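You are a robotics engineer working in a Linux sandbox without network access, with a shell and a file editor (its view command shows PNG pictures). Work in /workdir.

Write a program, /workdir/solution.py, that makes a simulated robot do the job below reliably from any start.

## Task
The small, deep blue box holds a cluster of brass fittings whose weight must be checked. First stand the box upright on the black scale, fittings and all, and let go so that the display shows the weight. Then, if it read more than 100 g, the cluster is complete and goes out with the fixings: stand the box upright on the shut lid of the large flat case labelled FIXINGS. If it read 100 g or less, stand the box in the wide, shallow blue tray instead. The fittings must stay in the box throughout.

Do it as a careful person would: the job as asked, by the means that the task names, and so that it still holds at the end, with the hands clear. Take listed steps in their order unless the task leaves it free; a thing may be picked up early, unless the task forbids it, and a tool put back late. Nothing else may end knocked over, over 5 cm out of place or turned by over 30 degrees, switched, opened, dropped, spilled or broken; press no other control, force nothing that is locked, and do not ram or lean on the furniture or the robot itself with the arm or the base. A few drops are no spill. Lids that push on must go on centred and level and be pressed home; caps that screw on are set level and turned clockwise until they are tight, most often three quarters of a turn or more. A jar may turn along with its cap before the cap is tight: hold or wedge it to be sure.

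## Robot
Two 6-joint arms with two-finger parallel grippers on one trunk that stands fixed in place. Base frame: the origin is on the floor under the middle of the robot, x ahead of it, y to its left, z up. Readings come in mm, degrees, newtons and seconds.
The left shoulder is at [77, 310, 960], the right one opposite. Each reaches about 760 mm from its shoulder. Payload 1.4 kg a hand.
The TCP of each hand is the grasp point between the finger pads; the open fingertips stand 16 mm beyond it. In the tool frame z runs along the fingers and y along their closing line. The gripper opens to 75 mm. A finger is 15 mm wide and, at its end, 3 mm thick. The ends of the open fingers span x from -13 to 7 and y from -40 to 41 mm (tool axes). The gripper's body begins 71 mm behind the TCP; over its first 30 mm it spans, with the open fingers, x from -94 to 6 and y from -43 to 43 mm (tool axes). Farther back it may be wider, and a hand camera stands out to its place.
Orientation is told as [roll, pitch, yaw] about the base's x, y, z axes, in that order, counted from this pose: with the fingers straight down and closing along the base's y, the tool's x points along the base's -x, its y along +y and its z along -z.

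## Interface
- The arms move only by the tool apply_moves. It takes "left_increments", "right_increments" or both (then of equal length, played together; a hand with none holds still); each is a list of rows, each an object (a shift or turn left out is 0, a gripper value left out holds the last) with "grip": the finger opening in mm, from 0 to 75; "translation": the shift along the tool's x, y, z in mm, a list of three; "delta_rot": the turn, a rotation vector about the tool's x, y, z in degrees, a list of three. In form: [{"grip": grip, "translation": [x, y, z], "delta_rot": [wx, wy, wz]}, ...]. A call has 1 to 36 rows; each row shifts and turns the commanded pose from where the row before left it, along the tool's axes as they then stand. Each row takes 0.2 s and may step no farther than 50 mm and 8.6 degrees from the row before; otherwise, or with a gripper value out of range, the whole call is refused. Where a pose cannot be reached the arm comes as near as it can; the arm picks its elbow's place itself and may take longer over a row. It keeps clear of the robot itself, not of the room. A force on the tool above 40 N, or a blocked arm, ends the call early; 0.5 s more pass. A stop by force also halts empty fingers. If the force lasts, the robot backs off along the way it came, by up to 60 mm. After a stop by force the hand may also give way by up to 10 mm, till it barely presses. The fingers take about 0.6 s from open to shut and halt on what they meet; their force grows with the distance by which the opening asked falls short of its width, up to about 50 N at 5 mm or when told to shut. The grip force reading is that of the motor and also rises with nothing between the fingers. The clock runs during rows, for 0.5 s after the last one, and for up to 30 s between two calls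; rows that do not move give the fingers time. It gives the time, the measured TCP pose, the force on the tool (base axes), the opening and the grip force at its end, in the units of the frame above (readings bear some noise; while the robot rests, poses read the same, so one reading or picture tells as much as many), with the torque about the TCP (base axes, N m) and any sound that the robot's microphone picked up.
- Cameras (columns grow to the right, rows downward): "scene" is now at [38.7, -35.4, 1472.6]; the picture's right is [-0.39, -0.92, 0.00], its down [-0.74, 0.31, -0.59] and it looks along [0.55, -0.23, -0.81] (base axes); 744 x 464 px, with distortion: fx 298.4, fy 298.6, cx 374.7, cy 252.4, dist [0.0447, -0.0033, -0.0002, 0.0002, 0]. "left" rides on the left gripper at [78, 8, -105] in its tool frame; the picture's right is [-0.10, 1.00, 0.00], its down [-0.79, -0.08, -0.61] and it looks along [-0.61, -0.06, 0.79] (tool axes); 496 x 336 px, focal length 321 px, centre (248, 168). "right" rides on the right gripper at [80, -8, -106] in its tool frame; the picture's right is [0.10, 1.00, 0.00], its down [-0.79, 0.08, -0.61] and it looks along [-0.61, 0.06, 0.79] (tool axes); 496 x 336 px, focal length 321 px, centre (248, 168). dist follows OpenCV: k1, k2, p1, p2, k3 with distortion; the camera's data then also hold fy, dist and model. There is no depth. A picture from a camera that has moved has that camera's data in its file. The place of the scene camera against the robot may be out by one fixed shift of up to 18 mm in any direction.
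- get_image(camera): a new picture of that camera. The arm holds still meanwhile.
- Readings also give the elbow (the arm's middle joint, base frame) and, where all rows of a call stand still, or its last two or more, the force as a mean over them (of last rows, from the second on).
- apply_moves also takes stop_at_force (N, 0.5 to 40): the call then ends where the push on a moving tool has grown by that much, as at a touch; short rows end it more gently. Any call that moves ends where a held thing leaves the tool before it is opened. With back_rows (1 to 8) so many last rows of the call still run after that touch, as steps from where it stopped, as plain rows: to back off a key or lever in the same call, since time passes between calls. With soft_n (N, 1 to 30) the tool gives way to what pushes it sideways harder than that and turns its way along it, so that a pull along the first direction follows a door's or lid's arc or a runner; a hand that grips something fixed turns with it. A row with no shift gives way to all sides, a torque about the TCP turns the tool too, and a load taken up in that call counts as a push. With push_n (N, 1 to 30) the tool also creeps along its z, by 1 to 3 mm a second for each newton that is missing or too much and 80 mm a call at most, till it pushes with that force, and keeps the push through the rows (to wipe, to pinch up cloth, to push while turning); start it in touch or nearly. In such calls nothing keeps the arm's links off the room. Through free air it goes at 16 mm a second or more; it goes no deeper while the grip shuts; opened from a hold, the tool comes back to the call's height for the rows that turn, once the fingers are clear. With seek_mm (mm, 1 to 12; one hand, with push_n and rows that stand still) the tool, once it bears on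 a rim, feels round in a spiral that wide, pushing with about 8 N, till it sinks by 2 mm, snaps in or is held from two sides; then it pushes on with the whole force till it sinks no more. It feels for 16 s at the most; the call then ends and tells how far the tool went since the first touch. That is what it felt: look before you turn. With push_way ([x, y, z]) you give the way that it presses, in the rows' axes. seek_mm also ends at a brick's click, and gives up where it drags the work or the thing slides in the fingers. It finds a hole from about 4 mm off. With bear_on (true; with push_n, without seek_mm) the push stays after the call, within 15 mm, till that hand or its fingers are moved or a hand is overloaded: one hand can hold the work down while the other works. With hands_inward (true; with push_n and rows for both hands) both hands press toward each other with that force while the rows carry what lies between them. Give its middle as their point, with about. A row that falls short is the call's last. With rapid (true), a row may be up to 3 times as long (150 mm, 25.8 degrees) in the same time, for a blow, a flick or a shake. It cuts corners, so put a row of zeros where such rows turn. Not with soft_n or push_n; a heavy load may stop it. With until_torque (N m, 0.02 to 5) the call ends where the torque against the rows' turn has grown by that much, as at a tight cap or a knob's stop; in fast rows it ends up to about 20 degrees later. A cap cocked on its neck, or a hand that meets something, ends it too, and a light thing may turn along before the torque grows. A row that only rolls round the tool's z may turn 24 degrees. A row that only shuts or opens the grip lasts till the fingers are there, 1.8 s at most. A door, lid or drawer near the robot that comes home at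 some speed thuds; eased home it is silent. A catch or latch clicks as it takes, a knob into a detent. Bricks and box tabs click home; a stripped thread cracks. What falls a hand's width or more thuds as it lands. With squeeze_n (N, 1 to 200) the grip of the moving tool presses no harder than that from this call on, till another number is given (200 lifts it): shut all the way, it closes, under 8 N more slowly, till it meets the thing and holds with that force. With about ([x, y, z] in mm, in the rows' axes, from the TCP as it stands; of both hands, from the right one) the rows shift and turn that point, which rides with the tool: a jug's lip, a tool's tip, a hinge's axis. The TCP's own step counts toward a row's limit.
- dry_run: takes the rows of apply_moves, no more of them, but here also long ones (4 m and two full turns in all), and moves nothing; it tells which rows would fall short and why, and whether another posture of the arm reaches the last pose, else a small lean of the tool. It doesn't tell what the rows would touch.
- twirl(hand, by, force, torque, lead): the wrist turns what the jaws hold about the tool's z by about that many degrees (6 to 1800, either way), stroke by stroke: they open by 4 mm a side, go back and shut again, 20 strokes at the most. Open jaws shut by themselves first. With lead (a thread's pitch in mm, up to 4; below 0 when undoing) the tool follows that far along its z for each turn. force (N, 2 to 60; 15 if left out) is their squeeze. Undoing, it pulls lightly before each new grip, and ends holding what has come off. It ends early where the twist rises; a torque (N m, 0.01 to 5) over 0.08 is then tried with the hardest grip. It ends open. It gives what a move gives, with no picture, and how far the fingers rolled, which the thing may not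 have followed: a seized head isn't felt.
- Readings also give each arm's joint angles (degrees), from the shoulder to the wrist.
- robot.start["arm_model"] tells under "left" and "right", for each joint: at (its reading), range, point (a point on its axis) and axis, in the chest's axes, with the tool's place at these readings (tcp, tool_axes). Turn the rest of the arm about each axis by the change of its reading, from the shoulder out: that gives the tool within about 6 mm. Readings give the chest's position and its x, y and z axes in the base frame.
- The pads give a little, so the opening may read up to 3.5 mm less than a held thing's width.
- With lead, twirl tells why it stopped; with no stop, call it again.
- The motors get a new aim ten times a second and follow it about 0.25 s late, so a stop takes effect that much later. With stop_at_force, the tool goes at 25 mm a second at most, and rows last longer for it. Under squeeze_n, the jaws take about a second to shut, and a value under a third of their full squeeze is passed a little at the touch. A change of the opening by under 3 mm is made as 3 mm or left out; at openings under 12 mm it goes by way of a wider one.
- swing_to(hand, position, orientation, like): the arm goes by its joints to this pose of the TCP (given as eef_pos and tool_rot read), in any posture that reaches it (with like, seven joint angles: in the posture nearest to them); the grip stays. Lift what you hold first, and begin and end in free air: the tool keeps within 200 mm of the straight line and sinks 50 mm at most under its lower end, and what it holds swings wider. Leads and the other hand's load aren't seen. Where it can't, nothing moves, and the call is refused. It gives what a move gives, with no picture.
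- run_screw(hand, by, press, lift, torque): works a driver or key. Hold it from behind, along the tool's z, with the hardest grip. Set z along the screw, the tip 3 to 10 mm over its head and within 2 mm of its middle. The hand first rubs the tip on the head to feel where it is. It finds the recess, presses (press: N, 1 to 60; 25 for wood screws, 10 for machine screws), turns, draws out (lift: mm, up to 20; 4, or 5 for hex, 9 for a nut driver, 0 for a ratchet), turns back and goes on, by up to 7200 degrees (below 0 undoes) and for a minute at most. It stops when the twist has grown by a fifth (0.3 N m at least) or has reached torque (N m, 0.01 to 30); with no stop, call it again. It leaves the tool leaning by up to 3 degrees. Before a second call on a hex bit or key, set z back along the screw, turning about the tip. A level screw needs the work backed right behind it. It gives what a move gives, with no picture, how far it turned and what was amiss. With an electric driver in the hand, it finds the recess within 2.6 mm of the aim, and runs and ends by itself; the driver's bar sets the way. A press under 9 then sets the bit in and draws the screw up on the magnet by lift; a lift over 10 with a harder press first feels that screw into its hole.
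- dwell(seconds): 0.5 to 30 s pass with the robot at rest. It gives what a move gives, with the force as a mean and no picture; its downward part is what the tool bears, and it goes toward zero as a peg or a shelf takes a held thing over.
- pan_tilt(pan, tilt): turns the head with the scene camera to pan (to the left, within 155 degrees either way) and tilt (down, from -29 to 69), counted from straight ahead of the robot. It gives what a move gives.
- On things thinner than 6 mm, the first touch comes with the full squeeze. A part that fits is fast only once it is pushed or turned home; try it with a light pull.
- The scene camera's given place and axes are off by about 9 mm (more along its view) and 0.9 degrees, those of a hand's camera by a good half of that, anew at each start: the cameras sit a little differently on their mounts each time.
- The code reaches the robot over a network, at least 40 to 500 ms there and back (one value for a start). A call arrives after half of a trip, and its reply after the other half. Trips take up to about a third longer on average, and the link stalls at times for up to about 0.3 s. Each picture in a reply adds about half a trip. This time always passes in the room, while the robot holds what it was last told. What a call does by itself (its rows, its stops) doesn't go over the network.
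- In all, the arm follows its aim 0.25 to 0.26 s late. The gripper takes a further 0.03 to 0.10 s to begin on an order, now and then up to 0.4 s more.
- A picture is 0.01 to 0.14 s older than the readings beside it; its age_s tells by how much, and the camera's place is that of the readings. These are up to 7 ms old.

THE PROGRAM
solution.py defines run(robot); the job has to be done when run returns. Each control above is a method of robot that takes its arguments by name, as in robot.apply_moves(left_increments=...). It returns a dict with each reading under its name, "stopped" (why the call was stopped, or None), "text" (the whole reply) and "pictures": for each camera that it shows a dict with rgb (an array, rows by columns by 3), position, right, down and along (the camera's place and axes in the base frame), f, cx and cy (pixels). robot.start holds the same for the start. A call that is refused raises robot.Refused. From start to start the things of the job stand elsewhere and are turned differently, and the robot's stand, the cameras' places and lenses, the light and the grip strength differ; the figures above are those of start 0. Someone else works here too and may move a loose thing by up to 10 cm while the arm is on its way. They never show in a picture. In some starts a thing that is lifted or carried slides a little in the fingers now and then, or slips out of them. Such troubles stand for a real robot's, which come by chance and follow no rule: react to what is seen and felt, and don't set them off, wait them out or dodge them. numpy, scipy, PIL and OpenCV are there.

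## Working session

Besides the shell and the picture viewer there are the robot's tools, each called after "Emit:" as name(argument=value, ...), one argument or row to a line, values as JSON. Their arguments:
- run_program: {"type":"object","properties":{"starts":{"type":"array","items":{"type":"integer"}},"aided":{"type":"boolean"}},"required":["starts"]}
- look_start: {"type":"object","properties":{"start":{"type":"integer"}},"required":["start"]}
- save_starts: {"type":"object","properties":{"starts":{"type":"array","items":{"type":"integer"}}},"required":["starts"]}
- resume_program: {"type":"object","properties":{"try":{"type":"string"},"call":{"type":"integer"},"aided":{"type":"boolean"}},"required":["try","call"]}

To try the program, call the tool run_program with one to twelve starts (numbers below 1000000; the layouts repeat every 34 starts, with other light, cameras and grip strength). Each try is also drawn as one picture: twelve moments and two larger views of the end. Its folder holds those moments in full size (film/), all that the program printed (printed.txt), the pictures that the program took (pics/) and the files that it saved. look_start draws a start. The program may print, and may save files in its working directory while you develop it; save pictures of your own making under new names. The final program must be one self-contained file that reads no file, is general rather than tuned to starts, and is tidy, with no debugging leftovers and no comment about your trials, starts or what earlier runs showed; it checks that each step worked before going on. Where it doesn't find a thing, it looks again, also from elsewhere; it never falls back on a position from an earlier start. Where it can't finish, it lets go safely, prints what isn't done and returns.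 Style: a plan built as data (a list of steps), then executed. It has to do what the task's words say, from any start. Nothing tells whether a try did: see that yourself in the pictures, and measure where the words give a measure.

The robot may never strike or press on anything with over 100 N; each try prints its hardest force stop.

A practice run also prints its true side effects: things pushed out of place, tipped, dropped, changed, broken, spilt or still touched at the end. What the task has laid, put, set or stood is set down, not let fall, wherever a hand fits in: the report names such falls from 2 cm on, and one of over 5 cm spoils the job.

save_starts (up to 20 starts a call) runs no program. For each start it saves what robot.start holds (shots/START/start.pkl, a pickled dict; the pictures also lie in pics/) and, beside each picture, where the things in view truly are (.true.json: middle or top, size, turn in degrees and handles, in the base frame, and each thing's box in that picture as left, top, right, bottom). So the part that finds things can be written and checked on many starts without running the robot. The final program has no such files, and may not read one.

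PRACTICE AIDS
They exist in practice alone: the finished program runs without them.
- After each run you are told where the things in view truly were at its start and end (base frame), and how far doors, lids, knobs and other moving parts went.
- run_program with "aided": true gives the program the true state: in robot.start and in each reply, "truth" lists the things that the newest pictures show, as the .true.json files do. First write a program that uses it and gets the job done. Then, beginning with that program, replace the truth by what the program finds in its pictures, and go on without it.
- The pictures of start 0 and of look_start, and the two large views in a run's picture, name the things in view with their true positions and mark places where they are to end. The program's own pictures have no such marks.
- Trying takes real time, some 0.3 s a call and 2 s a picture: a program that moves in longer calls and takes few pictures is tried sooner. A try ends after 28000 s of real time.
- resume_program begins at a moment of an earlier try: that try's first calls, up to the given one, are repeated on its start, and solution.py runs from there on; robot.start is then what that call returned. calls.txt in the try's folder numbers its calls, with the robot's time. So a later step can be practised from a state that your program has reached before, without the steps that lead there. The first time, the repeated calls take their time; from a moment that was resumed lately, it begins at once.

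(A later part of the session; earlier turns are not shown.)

```bash
cd /workdir && ls && cat mk.sh && wc -l src/* && cat src/a_head.py src/e_job.py
```

```text
__pycache__
e1.py
e10.py
e11.py
e2.py
e3.py
e4.py
e5.py
kin.py
lag.py
ld.py
mk.sh
pics
runs
sheet.py
shots
snaps.py
solution.py
src
src_old
src_v1
start0
t1.py
t10.py
t11.py
t12.py
t13.py
t14.py
t15.py
t16.py
t2.py
t20.py
t21.py
t22.py
t23.py
t24.py
t25.py
t26.py
t3.py
t4.py
t5.py
t6.py
t7.py
t8.py
t9.py
tab.py
tab2.py
tr.py
v
vis.py
#!/bin/bash
cd /workdir
if [ "$1" = final ]; then
  cat src/a_head.py <(echo) src/b_vision.py <(echo) src/c_display.py <(echo) src/d_arm.py <(echo) src/e_job.py | grep -v '^ *dbg(' > solution.py
else
  cat src/a_head.py src/b_vision.py src/c_display.py src/d_arm.py src/e_job.py "$@" src/z_dev.py > solution.py
fi
python -m py_compile solution.py
  170 src/a_head.py
  314 src/b_vision.py
   66 src/c_display.py
  179 src/d_arm.py
  444 src/e_job.py
   19 src/z_dev.py
 1192 total
"""Weigh the small blue box on the scale and put it where its weight says.

Lengths are in mm and angles in degrees, in the base frame unless told otherwise.
The head camera finds the things; the hand camera, calibrated on the fingertips,
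guides each grasp, watches the box in the fingers and reads the display.
"""
from contextlib import suppress
from dataclasses import dataclass, replace
from itertools import islice, product
from typing import Callable

import cv2
import numpy as np
from scipy.ndimage import map_coordinates
from scipy.optimize import least_squares
from scipy.spatial.transform import Rotation

# The bench and the things on it. Rectangles are (x, y, length, width) in the thing's own frame.
BENCH_Z = 735.0
WORK_AREA = (200.0, 1050.0, -600.0, 700.0)
BOX_L, BOX_W, BOX_H = 95.0, 58.0, 70.0
SCALE_L, SCALE_W, SCALE_Z = 170.0, 220.0, BENCH_Z + 18
DISPLAY = (0.0, -89.0, 62.0, 27.0)
LID_L, LID_W, LID_Z = 412.0, 336.0, BENCH_Z + 75
LABEL = (0.0, -30.0, 130.0, 104.0)
LATCH = (67.0, -177.0, 76.0, 38.0)
LID_PADS = ((168.0, 77.0, 72.0, 160.0), (168.0, -116.0, 72.0, 88.0))
TRAY_L, TRAY_W, TRAY_H = 200.0, 135.0, 38.0
CLUTTER_Z = BENCH_Z + 50
LIMIT_G = 100

# Outline of one open finger as its camera sees it, in tool axes; FINGER[3] is the tip.
FINGER = np.array([[15.7, 52.3, -51.5], [12.4, 42.2, -18.3], [9.4, 39.4, 12.5], [8.5, 37.5, 13.5],
                   [0, 37.5, 13.7], [-4.6, 37.5, 12.5], [-18, 37.5, -5], [-28, 37.5, -19]])
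GRIPPER = np.array([[x, y, z] for y in (-55, 55) for x, z in ((-13, 16), (8, 16), (-94, -71), (-94, -101), (35, -101))])
CAMERA_RADIUS = 22.0
OPEN = 75.0
UP = np.array([0.0, 0.0, 1.0])
FINGERS_DOWN = np.diag([-1.0, 1.0, -1.0])


class Failed(Exception):
    """A step cannot be done."""


class Setback(Exception):
    """Something went amiss that a fresh look and another attempt may put right."""


# ---------------------------------------------------------------- geometry

def turn(rotvec):
    return Rotation.from_rotvec(rotvec, degrees=True).as_matrix()


def rotvec_of(matrix):
    return Rotation.from_matrix(matrix).as_rotvec(degrees=True)


def tool_axes(azimuth, tilt):
    """Fingers leaning from straight down towards the azimuth, closing horizontally."""
    return turn([0, 0, azimuth]) @ turn([0, -tilt, 0]) @ FINGERS_DOWN


def heading(azimuth):
    return np.array([np.cos(np.radians(azimuth)), np.sin(np.radians(azimuth)), 0.0])


def azimuth_of(vector):
    return float(np.degrees(np.arctan2(vector[1], vector[0])))


def wrap(angle, period=360.0):
    return (angle + period / 2) % period - period / 2


def rounded_rect(length, width, radius):
    arc = np.linspace(0, np.pi / 2, 4)
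    return np.vstack([np.c_[sx * (length / 2 - radius) + radius * np.cos(arc + k * np.pi / 2),
                            sy * (width / 2 - radius) + radius * np.sin(arc + k * np.pi / 2)]
                      for k, (sx, sy) in enumerate(((1, 1), (-1, 1), (-1, -1), (1, -1)))])


def ring(length, width, radius, z):
    outline = rounded_rect(length, width, radius)
    return np.c_[outline, np.full(len(outline), z)]


def prism(length, width, height, radius):
    return np.vstack([ring(length, width, radius, 0), ring(length, width, radius, height)])


BOX_SHAPE = prism(BOX_L, BOX_W, BOX_H, 4)
BOX_MOUTH = ring(BOX_L - 5, BOX_W - 5, 3, BOX_H)
TRAY_SHAPE = prism(TRAY_L, TRAY_W, TRAY_H, 10)


@dataclass
class Pose:
    """A frame: its origin and its axes (columns)."""
    at: np.ndarray
    axes: np.ndarray

    @staticmethod
    def upright(at, yaw):
        return Pose(np.array(at, float), turn([0, 0, yaw]))

    @property
    def yaw(self):
        return azimuth_of(self.axes[:, 0])

    def place(self, points):
        return np.asarray(points, float) @ self.axes.T + self.at

    def local(self, points):
        return (np.asarray(points, float) - self.at) @ self.axes

    def inverse(self):
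        return Pose(-self.at @ self.axes, self.axes.T)

    def shifted(self, shift):
        return Pose(self.at + shift, self.axes)

    def towards(self, other, part):
        return Pose(self.at + part * (other.at - self.at), turn(part * rotvec_of(other.axes @ self.axes.T)) @ self.axes)

    def __matmul__(self, other):
        return Pose(self.place(other.at), self.axes @ other.axes)


ORIGIN = Pose(np.zeros(3), np.eye(3))


@dataclass
class View:
    """A picture with the pose and lens of its camera."""
    rgb: np.ndarray
    pose: Pose
    matrix: np.ndarray
    dist: np.ndarray

    @staticmethod
    def of(picture):
        axes = Rotation.from_matrix(np.array([picture[k] for k in ("right", "down", "along")], float).T)
        matrix = np.array([[picture["f"], 0, picture["cx"] - 0.5],
                           [0, picture.get("fy", picture["f"]), picture["cy"] - 0.5], [0, 0, 1]])
        return View(np.asarray(picture["rgb"]), Pose(np.array(picture["position"], float), axes.as_matrix()),
                    matrix, np.array(picture.get("dist", np.zeros(5)), float))

    def project(self, points):
        local = self.pose.local(points)
        xy = local[..., :2] / np.maximum(local[..., 2:], 1.0)
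        r2 = np.minimum((xy ** 2).sum(-1, keepdims=True), 4)
        xy = xy * (1 + self.dist[0] * r2 + self.dist[1] * r2 ** 2 + self.dist[4] * r2 ** 3)
        return xy * np.diag(self.matrix)[:2] + self.matrix[:2, 2]

    def rays(self, pixels):
        xy = cv2.undistortPoints(np.asarray(pixels, float).reshape(-1, 1, 2), self.matrix, self.dist)[:, 0]
        return np.c_[xy, np.ones(len(xy))] @ self.pose.axes.T

    def on_level(self, pixels, z):
        rays = self.rays(pixels)
        return self.pose.at + rays * ((z - self.pose.at[2]) / np.minimum(rays[:, 2:], -1e-3))

    def flatten(self, image, frame, xs, ys, interpolation=cv2.INTER_LINEAR):
        """The image as it lies on the grid xs by ys in the frame's plane."""
        x, y = np.meshgrid(xs, ys)
        pixels = self.project(frame.place(np.dstack([x, y, 0 * x]))).astype(np.float32)
        return cv2.remap(image, pixels[..., 0], pixels[..., 1], interpolation)


# ---------------------------------------------------------------- the job

@dataclass(frozen=True)
class Thing:
    """Something that the box can stand on or in."""
    name: str
    find: Callable
    size: tuple  # length and width
    floor: float  # the height at which the box stands there
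    rim: float  # the height that it must clear on its way

    def covers(self, pose, point, margin=0.0):
        return bool(np.all(np.abs(pose.local(point)[:2]) < np.array(self.size) / 2 + margin))


@dataclass(frozen=True)
class Site:
    """A place for the box on a thing, in that thing's frame."""
    thing: Thing
    spot: tuple  # the best place for its middle
    room: tuple  # the rectangle that it must keep within

    def has_room(self, pose, box, slack=0.0):
        corners = pose.local(box.place(BOX_SHAPE))[:, :2] - self.room[:2]
        return bool(np.all(np.abs(corners) < np.array(self.room[2:]) / 2 + slack))


SCALE = Thing("scale", find_scale, (SCALE_L, SCALE_W), SCALE_Z, SCALE_Z)
LID = Thing("lid", find_lid, (LID_L, LID_W), LID_Z - 4, LID_Z)  # its label stands 9 mm higher than the rest
TRAY = Thing("tray", find_tray, (TRAY_L, TRAY_W), BENCH_Z + 3, BENCH_Z + TRAY_H)
THINGS = (SCALE, LID, TRAY)

ON_SCALE = Site(SCALE, (0, 18), (0, 18, 150, 164))
ON_LID = Site(LID, (0, 0), (0, 0, LID_L + 20, LID_W + 20))
ON_LABEL = Site(LID, (0, -30), (0, -26, 150, 152))
ON_LID_CORNER = Site(LID, (-135, -95), (-135, -70, 130, 200))
IN_TRAY = Site(TRAY, (0, 0), (0, 0, 176, 115))

PARKED = {"right": Pose(np.array([200.0, -560, 1000]), tool_axes(-60, 0)),
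          "left": Pose(np.array([260.0, 500, 1000]), tool_axes(40, 0))}
HEAD_TURNS = ((5, 54), (-15, 54), (25, 50), (5, 42), (0, 64))

# Ways to grip the box by its long sides, the surest first: (tilt of the fingers, how far short of its middle, height).
GRIP_COSTS = np.array([0.4, 0.6, 0.8])
GRIPS = sorted(product((20, 28, 36, 43, 50, 55, 60, 63), (0, 12), (32, 39, 46, 53)), key=GRIP_COSTS.dot)
HOVER = BOX_H + 34  # of the open fingers over the box's foot
CLEARANCE = 46.0  # of the carried box over what it passes
LEAST_DEPTH = 10.0  # of the grip point under the rim, for a sure hold


class Job:
    """What is known of the bench, and the steps that act on it."""

    def __init__(self, robot):
        self.robot = robot
        self.hands = [Hand(robot, side) for side in PARKED]
        self.hand = self.hands[-1]
        self.sightings = {}  # thing: (head picture, pose in it) when it was found
        self.places = {}  # thing: its latest pose, as the head camera has it
        self.overview = self.box_seen = self.clutter = None  # the latest clear head picture and what it shows
        self.offset, self.offsets = np.zeros(3), []  # from the head camera's places to the arm's
        self.site = None  # where the box goes next
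        self.box = None  # where it last stood, as the arm has it
        self.grasp = None  # the tool in the box's frame
        self.held = None  # the box in the tool's frame, while it is carried
        self.grams = None

    # ---- looking with the head

    def head_view(self):
        return View.of(self.robot.get_image(camera="scene")["pictures"]["scene"])

    def place_of(self, thing):
        return self.places[thing].shifted(self.offset)

    def thing_under(self, point, margin=0.0):
        """The highest thing under a point of the head camera's, if any."""
        under = [thing for thing, pose in self.places.items() if pose and thing.covers(pose, point, margin)]
        return max(under, key=lambda thing: thing.rim, default=None)

    def floor_at(self, point):
        thing = self.thing_under(point)
        return thing.floor if thing else BENCH_Z

    def rim_near(self, point, margin):
        """The height of what stands within the margin of a point of the arm's."""
        thing = self.thing_under(point - self.offset, margin)
        cluttered = np.sum(np.linalg.norm((self.clutter + self.offset - point)[:, :2], axis=1) < margin) > 1
        return max(thing.rim if thing else BENCH_Z, CLUTTER_Z if cluttered else BENCH_Z)

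    def follow_thing(self, thing, view):
        return follow(*self.sightings[thing], thing.size, view) if thing in self.sightings else None

    def park(self):
        for hand, _ in product(self.hands, range(2)):
            if not hand.is_near(PARKED[hand.side]):
                hand.swing(PARKED[hand.side], speed=240)

    def calibrate(self):
        self.park()
        for hand in self.hands:
            for swing in (20, -20, 0):
                if hand.calibrate():
                    break
                hand.swing(Pose(hand.pose.at, turn([0, 0, swing]) @ PARKED[hand.side].axes))
            else:
                raise Failed(f"the {hand.side} camera does not show the fingers")

    def survey(self, wanted):
        """With the arms out of the way, find the box and the things, turning the head till they show."""
        self.park()
        for pan, tilt in HEAD_TURNS:
            self.robot.pan_tilt(pan=pan, tilt=tilt)
            view = self.overview = self.head_view()
            self.clutter = find_clutter(view)
            for thing in THINGS:
                self.places[thing] = self.follow_thing(thing, view)
                if self.places[thing] is None:
                    self.places[thing] = thing.find(view)
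                    if self.places[thing]:
                        self.sightings[thing] = (view, self.places[thing])
            floors = {BENCH_Z, *(thing.floor for thing in THINGS if self.places[thing])}
            boxes = [found for z in floors for found in find_boxes(view, z) if self.floor_at(found[1].at) == z]
            if boxes and self.places[wanted]:
                self.box_seen = max(boxes, key=lambda found: found[0])[1]
                return
        raise Setback(f"the {wanted.name} is nowhere to be seen" if boxes else "no upright box is to be seen")

    def stands_at(self, site):
        """Whether the latest survey showed the box standing at the site."""
        box, place = self.box_seen, self.places.get(site.thing)
        return bool(box and place) and box.at[2] == site.thing.floor and site.has_room(place, box, slack=9)

    # ---- choosing a move

    def can_lower(self, hand, tool, height):
        """Whether the hand can come down to this pose from that much higher, its camera clear of what is below."""
        camera = hand.underside(tool)
        return (camera[2] > max(self.rim_near(camera, CAMERA_RADIUS) + 6, BENCH_Z + 12)
                and hand.reaches(tool.shifted(UP * height), tool))

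    def goal_at(self, site, hand, grasp):
        """The pose nearest the site's best spot at which this hand can stand the box, and how far short it is."""
        thing, place = site.thing, self.place_of(site.thing)
        spot = np.r_[place.place([*site.spot, 0])[:2], thing.floor]
        bearing = hand.bearing(spot)
        lengthwise = bearing + wrap(place.yaw - bearing, 180)
        for short, yaw in product(range(0, 48, 4), (bearing, lengthwise)):
            goal = Pose.upright(spot - short * heading(yaw), yaw)
            if site.has_room(place, goal) and self.can_lower(hand, goal @ grasp, thing.rim - thing.floor + CLEARANCE):
                return goal, short
        return None, np.inf

    def best_grasp(self, site):
        """The surest way to get the box near the site's best spot: (hand, grasp, the box as that hand faces it)."""
        least, best = np.inf, None
        for (tilt, back, height), hand in product(GRIPS, self.hands):
            cost = GRIP_COSTS @ (tilt, back, height)
            bearing = hand.bearing(self.box_seen.at)
            box = Pose.upright(self.box_seen.at + self.offset, bearing + wrap(self.box_seen.yaw - bearing, 180))
            grasp = Pose(np.array([-back, 0.0, height]), tool_axes(0, tilt))
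            if cost < least and self.can_lower(hand, box @ grasp, HOVER - height):
                cost += self.goal_at(site, hand, grasp)[1]
                if cost < least:
                    least, best = cost, (hand, grasp, box)
                    dbg("grasp", site.spot, hand.side, tilt, back, height, round(cost))
        return best

    def choose_move(self, goal, *stopovers):
        """Make for the goal or, if no hand reaches both it and the box, for the first stopover that one does."""
        for site in (goal, *(site for site in stopovers if self.places[site.thing] and not self.stands_at(site))):
            best = self.best_grasp(site)
            if best:
                self.site, (self.hand, self.grasp, self.box) = site, best
                return
        raise Setback(f"neither arm reaches both the box and the {goal.thing.name}")

    # ---- picking up

    def see_box(self, guess, radius=0, yaw_spread=1.5):
        """The standing box in a new hand picture, and the lean of the tool that the picture shows."""
        hand = self.hand
        own, hidden = hand.picture(), hand.hidden()
        tool, near = hand.pose, guess
        if radius:
            view = replace(own, pose=tool @ own.pose)
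            blue = blueness(view.rgb)
            for reach in (radius, 15):
                near = match_blue(view, blue, BOX_SHAPE, BOX_MOUTH, near.at, [guess.yaw], reach, hidden)[1]
            dbg("coarse", near.at)

        def standing(x):
            return Pose.upright(near.at + x[:3], guess.yaw + x[3])

        def model(x):
            return Pose(tool.at, tool.axes @ turn(x[4:])).inverse() @ standing(x)

        spreads = np.array([20, 20, 6, yaw_spread, *[hand.lean_spread] * 3], float)
        x, share = fit_box(own, model, spreads, (20, 10, 4, 3), hidden)
        dbg("see box", standing(x).at, round(standing(x).yaw, 1), "share", round(share, 2), "lean", rotvec_of(hand.lean @ turn(x[4:])))
        if share < 0.6:
            raise Setback("the hand camera does not show the box standing where it was expected")
        return standing(x), hand.lean @ turn(x[4:])

    def sight_box(self):
        """Find the box with the hand camera, which also tells how far the head camera is out."""
        hand, middle = self.hand, self.box.at + UP * BOX_H / 2
        for tilt, azimuth in product(range(15, 60, 5), (self.box.yaw, hand.bearing(middle))):
            pose = hand.viewpoint(middle, (248, 110), 250, tool_axes(azimuth, tilt))
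            if hand.reaches(pose):
                break
        hand.swing(pose)
        box, lean = self.see_box(self.box, radius=80, yaw_spread=2.5)
        offset = (box.at - self.box_seen.at) * [1, 1, 0]
        agrees = any(np.linalg.norm(offset - earlier) < 14 for earlier in self.offsets)
        self.offsets.append(offset)
        dbg("offset", offset, agrees, "tilt", tilt)
        if not agrees:
            seen = self.box_seen.shifted(UP * BOX_H / 2)
            if follow(self.overview, seen, (BOX_L + 40, BOX_W + 40), self.head_view()) is not seen:
                raise Setback("the box has been moved")
        self.offset, self.box, hand.lean, hand.lean_spread = offset, box, lean, 1.5

    def see_slide(self, held):
        """How far the box has sunk in the fingers from this pose in tool axes, and how well the picture bears it out."""
        own = self.hand.picture()
        blue, down = blueness(own.rgb), -UP @ self.hand.pose.axes
        likeness, slide = max((box_likeness(own, blue, held.shifted(slide * down)), slide) for slide in range(-4, 60, 2))
        dbg("slide", slide, round(likeness, 2), (self.hand.pose @ held.shifted(slide * down)).at)
        return held.shifted(slide * down), likeness

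    def grip_box(self):
        hand = self.hand
        hand.swing((self.box @ self.grasp).shifted(UP * (HOVER - self.grasp.at[2])), speed=140)
        self.box, hand.lean = self.see_box(self.box)
        tool = self.box @ self.grasp
        hand.settle(Pose(np.r_[tool.at[:2], hand.pose.at[2]], tool.axes), 2.5)
        hand.correct(tool, speed=80)
        hand.settle(tool, 4)
        between, likeness = self.see_slide(hand.pose.inverse() @ self.box)
        dbg("at grip", hand.pose.at - tool.at, between.place(self.grasp.at))
        if likeness < 0.5 or np.any(np.abs(between.place(self.grasp.at)) > (14, 8, 14)):
            raise Setback("the box is not between the fingers")
        hand.grip(0)
        dbg("grip", hand.reading("grip_width"), hand.reading("grasp_force"))
        if not hand.holds_box():
            raise Setback("the fingers did not close on the box's sides")
        self.held = between.shifted(-between.place(self.grasp.at) * [0, 1, 0])

    # ---- carrying and setting down

    def check_hold(self):
        held, likeness = self.see_slide(self.held)
        if not self.hand.holds_box():
            raise Setback("the box has slipped out of the fingers")
        if likeness > 0.5:
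            self.held = held

    def bring_to(self, box):
        """Move the carried box to this pose, and see that it is still in the fingers."""
        tool = box @ self.held.inverse()
        if np.linalg.norm(tool.at - self.hand.pose.at) > 12:
            self.hand.go(tool, speed=170)
            self.hand.settle(tool, 12)
            self.check_hold()

    def way_over(self, goal):
        """Poses of the box: lifted, high enough for all that is on its way, and over the goal."""
        here = self.hand.pose @ self.held
        way = [Pose.upright(here.at, here.yaw).towards(goal, part) for part in np.linspace(0, 1, 16)]
        rims = [max(self.rim_near(box.at, 0.8 * BOX_L),
                    self.rim_near(self.hand.underside(box @ self.held.inverse()), 2 * CAMERA_RADIUS) - 15) for box in way]
        stops = ((0, rims[0]), (max(np.argmax(rims) - 1, 0), max(rims)), (-1, max(rims)))
        return [Pose(np.r_[way[i].at[:2], rim + CLEARANCE], way[i].axes) for i, rim in stops]

    def carry(self):
        """Bring the box over the site, following that if it has been moved meanwhile."""
        site, thing = self.site, self.site.thing
        for attempt in range(3):
            goal, short = self.goal_at(site, self.hand, self.grasp)
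            dbg("goal", goal and goal.at, short, goal and self.place_of(thing).local(goal.at))
            if goal is None:
                raise Setback(f"the {thing.name} is out of reach")
            lifted, *onward = self.way_over(goal)
            self.bring_to(lifted)
            if attempt == 0 and self.held.inverse().at[2] > BOX_H - LEAST_DEPTH:
                raise Setback("the box has slid too far in the fingers")
            for box in onward:
                self.bring_to(box)
            before = self.places[thing]
            self.places[thing] = self.follow_thing(thing, self.head_view()) or before
            if np.linalg.norm(self.places[thing].at - before.at) < 8:
                self.hand.settle(onward[-1] @ self.held.inverse(), 6)
                if site.has_room(self.place_of(thing), self.hand.pose @ self.held, slack=8):
                    return
        raise Setback(f"the box does not come to lie over the {thing.name}")

    def set_down(self):
        """Lower the box till the hand sinks no further, let go and draw back."""
        hand, box = self.hand, self.hand.pose @ self.held
        floor = self.floor_at(box.at - self.offset)
        hand.shift(UP * min(hand.pose.at[2] - box.at[2] + floor + 24 - hand.aim.at[2], 0), speed=70)
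        heights = [hand.pose.at[2]]
        while len(heights) < 4 or heights[-4] - heights[-1] > 3.5:
            if (hand.pose @ self.held).at[2] < floor - 30:
                raise Setback("nothing bears the box where it was to stand")
            hand.shift(-4 * UP)
            heights.append(hand.pose.at[2])
        box = hand.pose @ self.held
        dbg("landed", box.at, rotvec_of(box.axes), np.diff(heights), "pressing", hand.pose.at - hand.aim.at)
        hand.shift(UP * max(hand.pose.at[2] - hand.aim.at[2] - 2, 0))
        self.box, self.held = Pose.upright(np.r_[box.at[:2], floor], box.yaw), None
        hand.grip(OPEN)
        self.draw_back()

    def draw_back(self):
        self.hand.shift(75 * UP - 35 * self.hand.pose.axes[:, 2], speed=110)

    def let_go(self):
        """Leave the hand empty and clear; a box still in it is put back where it stood."""
        hand = self.hand
        if self.held and hand.holds_box():
            if np.linalg.norm(((hand.pose @ self.held).at - self.box.at)[:2]) > 20:
                for box in self.way_over(self.box):
                    self.bring_to(box)
            self.set_down()
        elif not hand.is_near(PARKED[hand.side]):
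            self.held = None
            if hand.reading("grip_width") > 2:
                hand.grip(OPEN)
            self.draw_back()
            hand.grip(OPEN)

    # ---- weighing

    def display_viewpoints(self):
        """Poses well apart from which the hand camera sees the display past the box, the sharpest first."""
        hand, scale = self.hand, self.place_of(SCALE)
        frame = Pose(scale.place([*DISPLAY[:2], 0]), scale.axes)
        outline = frame.place(ring(DISPLAY[2] + 6, DISPLAY[3] + 6, 3, 0))
        free = cv2.distanceTransform(np.pad(1 - hand.hidden()[1:-1, 1:-1], 1), cv2.DIST_L2, 3)
        ranked = []
        for tilt, roll, pixel, distance in product(range(0, 60, 8), range(-105, 106, 15),
                                                   ((248, 75), (120, 75), (376, 75), (248, 170)), range(170, 350, 25)):
            pose = hand.viewpoint(frame.at, pixel, distance, tool_axes(hand.bearing(frame.at), tilt) @ turn([0, 0, roll]))
            if min(pose.place(GRIPPER)[:, 2].min(), hand.underside(pose)[2]) > SCALE_Z + BOX_H + 35:
                view = replace(hand.lens, pose=pose @ hand.lens.pose)
                pixels = view.project(outline)
                sharpness = np.linalg.svd(view.project(frame.place(np.eye(3)[:2])) - pixel, compute_uv=False)[1]
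                in_frame = map_coordinates(free, pixels.T[::-1], order=0).min()
                past_box = outside_hull(view.project(self.box.place(BOX_SHAPE)), pixels).min()
                ranked.append((min(sharpness, 1.4) - 0.02 * max(25 - in_frame, 0) - 0.03 * max(12 - past_box, 0), pose))
        taken = []
        for merit, pose in sorted(ranked, key=lambda entry: -entry[0]):
            eye = pose.place(hand.lens.pose.at)
            if merit > 0 and all(np.linalg.norm(eye - other) > 35 for other in taken) and hand.reaches(pose):
                taken.append(eye)
                dbg("viewpoint", round(merit, 2), pose.at, eye)
                yield pose

    def read_display(self):
        """Read the weight, from one place after another till two readings agree."""
        readings = []
        for pose in islice(self.display_viewpoints(), 6):
            self.hand.swing(pose)
            own = self.hand.picture()
            ink = display_ink(replace(own, pose=self.hand.pose @ own.pose), self.place_of(SCALE))
            grams = None if ink is None else read_grams(ink)
            dbg("read", grams, ink is None)
            if grams and grams in readings:
                self.grams = grams
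                print(f"The scale reads {grams} g.")
                return
            readings.append(grams)
        raise Setback("the display shows no steady weight")


# ---------------------------------------------------------------- the plan

@dataclass(frozen=True)
class Stage:
    """Steps that are gone through, anew after a setback, till their aim is seen to be met.

    A step is a method of Job and its arguments.
    """
    aim: str
    steps: list
    met: Callable = lambda job: True
    applies: Callable = lambda job: True


def move_box(goal, *stopovers):
    return [(Job.let_go,), (Job.survey, goal.thing), (Job.choose_move, goal, *stopovers),
            (Job.sight_box,), (Job.grip_box,), (Job.carry,), (Job.set_down,)]


def is_light(job):
    return job.grams is not None and job.grams <= LIMIT_G


TO_LABEL = move_box(ON_LABEL, ON_LID_CORNER, ON_SCALE) + [(Job.survey, LID)]
PLAN = [
    Stage("get ready", [(Job.calibrate,)]),
    Stage("weigh the box on the scale", move_box(ON_SCALE) + [(Job.read_display,), (Job.survey, SCALE)],
          met=lambda job: job.stands_at(ON_SCALE)),
    Stage("stand the box on the FIXINGS case", TO_LABEL,
          met=lambda job: job.stands_at(ON_LID), applies=lambda job: not is_light(job)),
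    Stage("move it in from the case's edge", TO_LABEL,
          met=lambda job: job.stands_at(ON_LABEL), applies=lambda job: not is_light(job) and not job.stands_at(ON_LABEL)),
    Stage("stand the box in the tray", move_box(IN_TRAY) + [(Job.survey, TRAY)],
          met=lambda job: job.stands_at(IN_TRAY), applies=is_light),
]
ATTEMPTS = 8


def carry_out(job, stage):
    for _ in range(ATTEMPTS):
        try:
            for action, *arguments in stage.steps:
                dbg("STEP", action.__name__)
                action(job, *arguments)
            dbg("MET", stage.met(job), job.places and [(t.name, job.places[t].local(job.box_seen.at)) for t in THINGS[:2] if job.places[t]])
            if stage.met(job):
                return
        except Setback as setback:
            print(f"Setback: {setback}.")
            dbg("SETBACK", setback)
    raise Failed("it went amiss at every attempt")


def run(robot):
    job = Job(robot)
    for number, stage in enumerate(PLAN):
        try:
            if stage.applies(job):
                carry_out(job, stage)
        except (Failed, robot.Refused) as reason:
            for action in (Job.let_go, Job.let_go, Job.park):
                with suppress(Setback, robot.Refused):
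                    action(job)
            print(f"Stopped: {reason}. Not done:", "; ".join(s.aim for s in PLAN[number:] if s.applies(job)))
            return
    print("Done.")
```

```bash
cd /workdir && cat src/d_arm.py src/z_dev.py; cat t13.py
```

```text
# ---------------------------------------------------------------- the arm

class Kinematics:
    """One arm's joints, for telling which poses it reaches and how."""

    def __init__(self, start, side):
        model = start["arm_model"][side]
        used = self.used = [low < high for low, high in model["range"]]
        chest = Pose(np.array(start["chest position"], float), np.array(start["chest axes"], float).T)
        self.zero, self.range = np.array(model["at"])[used], np.array(model["range"])[used]
        self.points = chest.place(np.array(model["point"])[used])
        self.axes = np.array(model["axis"])[used] @ chest.axes.T
        self.axes /= np.linalg.norm(self.axes, axis=1, keepdims=True)
        self.tool = chest @ Pose(np.array(model["tcp"]), Rotation.from_matrix(np.array(model["tool_axes"]).T).as_matrix())
        self.base = self.points[0]
        self.range = self.range + [3, -3]
        self.range[2, 0] = 34  # a straighter arm sways

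    def forward(self, angles):
        frame, points, axes = ORIGIN, [], []
        for rotation, point, axis in zip(turn(self.axes * (angles - self.zero)[:, None]), self.points, self.axes):
            points.append(frame.place(point))
            axes.append(frame.axes @ axis)
            frame = frame @ Pose(point - rotation @ point, rotation)
        return frame @ self.tool, np.array(points), np.array(axes)

    def solve(self, pose):
        """The joint angles for this pose, or None if it is out of reach."""
        angles = np.array([azimuth_of(pose.at - self.base) * self.axes[0, 2], 45, 75, 35, 90, 0])
        misses = [np.inf]
        while len(misses) < 6 or misses[-1] < 0.9 * misses[-3]:
            tool, points, axes = self.forward(angles)
            error = np.r_[pose.at - tool.at, 200 * np.radians(rotvec_of(pose.axes @ tool.axes.T))]
            misses.append(np.linalg.norm(error))
            if misses[-1] < 0.7:
                return angles
            jacobian = np.vstack([np.cross(axes, tool.at - points).T, 200 * axes.T])
            step = np.linalg.solve(jacobian.T @ jacobian + 50 * np.eye(6), jacobian.T @ error)
            angles = np.clip(angles + np.degrees(step) * min(1, 0.5 / np.abs(step).max()), *self.range.T)
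        return None


class Hand:
    """One arm with its gripper and camera. Its poses are corrected by what its camera has shown."""

    def __init__(self, robot, side):
        self.robot, self.side = robot, side
        self.kinematics = Kinematics(robot.start, side)
        self.reply = robot.start
        self.aim = self.read_pose  # the commanded pose, which the soft joints trail
        self.lean = np.eye(3)  # true tool axes in the axes that are read
        self.lean_spread = 3.5
        self.camera_shift = np.zeros(3)
        self.lens = self.in_tool_axes(robot.start["pictures"][side])
        self.fingertip_views = [self.lens]

    def reading(self, name):
        return self.reply[f"{self.side}_{name}"]

    @property
    def read_pose(self):
        axes = Rotation.from_euler("xyz", self.reading("tool_rot"), degrees=True).as_matrix() @ FINGERS_DOWN
        return Pose(np.array(self.reading("eef_pos"), float), axes)

    @property
    def pose(self):
        return Pose(self.read_pose.at, self.read_pose.axes @ self.lean)

    def as_read(self, pose):
        return Pose(pose.at, pose.axes @ self.lean.T)

    def reaches(self, *poses):
        return all(self.kinematics.solve(self.as_read(pose)) is not None for pose in poses)

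    def is_near(self, pose):
        return np.linalg.norm(self.pose.at - pose.at) < 35

    def holds_box(self):
        return abs(self.reading("grip_width") - BOX_W) < 6

    def bearing(self, point):
        return azimuth_of(point - self.kinematics.base)

    def send(self, rows):
        for first in range(0, len(rows), 36):
            self.reply = self.robot.apply_moves(**{f"{self.side}_increments": rows[first:first + 36]})
            if self.reply["stopped"]:
                self.aim = self.read_pose
                raise Setback(f"the {self.side} arm was stopped: {self.reply['stopped']}")
            if "out of reach" in self.reply["text"]:
                dbg("FELL SHORT", [line for line in self.reply["text"].split("\n") if "out of reach" in line])
                self.aim = self.read_pose
                return

    def trace(self, path, speed):
        """Move the commanded pose along path(0 to 1), easing in and out; speed in mm a second."""
        steps = [path(t).inverse() @ path(t + 0.1) for t in np.arange(0, 0.95, 0.1)]
        count = int(15 * max(max(np.linalg.norm(step.at) / (0.2 * speed), np.linalg.norm(rotvec_of(step.axes)) / 7.5)
                             for step in steps)) + 1
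        rows = []
        for t in np.arange(1, count + 1) / count:
            there = path(t * t * (3 - 2 * t))
            step, self.aim = self.aim.inverse() @ there, there
            rows.append({"translation": step.at.tolist(), "delta_rot": rotvec_of(step.axes).tolist()})
        self.send(rows)

    def steer(self, aim, speed):
        origin = self.aim
        self.trace(lambda t: origin.towards(aim, t), speed)

    def swing(self, pose, speed=200):
        """Through free air by the joints, which keeps each within its range all the way."""
        first = np.array(self.reading("joint angles"))[self.kinematics.used]
        last = self.kinematics.solve(self.as_read(pose))
        if last is None:
            raise Setback(f"the {self.side} arm does not reach that far")
        gap = self.kinematics.forward(first)[0].inverse() @ self.aim
        self.trace(lambda t: self.kinematics.forward(first + t * (last - first))[0] @ gap.towards(ORIGIN, t), speed)

    def go(self, pose, speed):
        """In a straight line, aiming higher by what the arm will sag."""
        sag = np.interp(pose.at[2] - self.pose.at[2], (10, 50), (6, 20))
        self.steer(self.as_read(pose).shifted(UP * sag), speed)

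    def shift(self, vector, speed=80):
        self.steer(self.aim.shifted(vector), speed)

    def correct(self, pose, speed=80):
        """Move by as much as the tool is off the pose."""
        here = self.pose
        self.steer(Pose(self.aim.at + pose.at - here.at, pose.axes @ here.axes.T @ self.aim.axes), speed)

    def settle(self, pose, tolerance):
        """Take up what the soft joints fell short by."""
        for _ in range(3):
            if np.linalg.norm(pose.at - self.pose.at) > tolerance and np.linalg.norm(self.aim.at - self.pose.at) < 32:
                self.correct(pose)

    def grip(self, opening):
        self.send([{"grip": opening}, {}])

    def in_tool_axes(self, picture):
        view = View.of(picture)
        return replace(view, pose=(self.read_pose.inverse() @ view.pose).shifted(self.camera_shift))

    def picture(self):
        """A new picture, with the camera's pose in tool axes."""
        self.reply = self.robot.dwell(seconds=0.5)
        return self.in_tool_axes(self.robot.get_image(camera=self.side)["pictures"][self.side])

    def calibrate(self):
        """Find the camera's true place from the fingertips; True if they showed clearly."""
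        self.camera_shift = np.zeros(3)
        self.fingertip_views.append(self.picture())
        self.camera_shift, quality = fingertip_shift(self.fingertip_views)
        self.lens = replace(self.lens, pose=self.fingertip_views[-1].pose.shifted(self.camera_shift))
        dbg("calibrate", self.side, self.camera_shift, round(quality, 2))
        return quality > 0.5

    def viewpoint(self, point, pixel, distance, axes):
        """The pose with these axes from which the camera sees the point at that pixel and distance."""
        ray = self.lens.rays([pixel])[0]
        return Pose(point - axes @ (self.lens.pose.at + distance * ray / np.linalg.norm(ray)), axes)

    def underside(self, pose):
        """The lowest point of the camera, with the tool at this pose."""
        return pose.place(self.lens.pose.at) - UP * CAMERA_RADIUS

    def hidden(self):
        """The part of the camera's picture that the gripper covers."""
        view, size = self.lens, self.lens.rgb.shape[:2]
        mask = np.zeros(size, np.uint8)
        finger = np.vstack([FINGER, [17, 60, -66], [-45, 37.5, -45]]) - [0, (OPEN - self.reading("grip_width")) / 2, 0]
        for side in (-1, 1):
            outline = view.project(finger[[-2, *range(len(FINGER)), -1]] * [1, side, 1])
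            cv2.fillPoly(mask, [np.round(outline).astype(np.int32)], 1)
        mask[int(0.78 * size[0]):] = 1
        return cv2.dilate(mask, np.ones((7, 7), np.uint8))


import pickle as _pickle
_run = run
class _Proxy:
    def __init__(s, r): s._r = r; s.start = r.start; s.Refused = r.Refused; s.log = [('start', {}, r.start)]
    def __getattr__(s, n):
        f = getattr(s._r, n)
        def g(**k):
            out = f(**k); s.log.append((n, k, out)); return out
        return g
def run(robot):
    import builtins, io
    p = _Proxy(robot); buf = io.StringIO()
    globals()['dbg'] = lambda *a: builtins.print(len(p.log) - 1, *a, file=buf)
    np.set_printoptions(precision=1, suppress=True, linewidth=170)
    try: _run(p)
    finally:
        _pickle.dump(p.log, open('log.pkl', 'wb')); open('dbg.txt', 'w').write(buf.getvalue())
exec(open('ld.py').read())
class R: pass
for s in range(int(sys.argv[1]),int(sys.argv[2])):
    r=R(); r.start=pickle.load(open(f'shots/{s}/start.pkl','rb'))
    T={t['name']:t for t in json.load(open(f'shots/{s}/pics/000_scene.true.json'))['things']}
    j=Job(r); out=[]; dbg=lambda *a: out.append(a)
    b=np.array(T['junction box']['centre']); sc=T['mixing scale']
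    j.places={SCALE:Pose.upright(np.r_[sc['centre'][:2],753],sc['yaw']),LID:Pose.upright(b+[59,-396,40],-135)}
    j.clutter=b+[-116,-145,0]+np.array([57*heading(a) for a in range(0,360,5)])
    j.box_seen=Pose.upright(b-UP*35,135); t=time.time(); txt=str(s)
    for sites in ((ON_SCALE,),(ON_LABEL,ON_LID_CORNER,ON_SCALE),(ON_LABEL,ON_LID_CORNER,ON_SCALE)):
        if j.stands_at(ON_LABEL): break
        try: j.choose_move(*sites)
        except Setback as e: txt+=' FAIL'; break
        g,sh=j.goal_at(j.site,j.hand,j.grasp); o=[o for o in out if o[0]=='grasp'][-1]
        txt+=f' | {o[1:6]} short {sh}'; j.box_seen=g
    print(txt,'t %.1f'%(time.time()-t))
```

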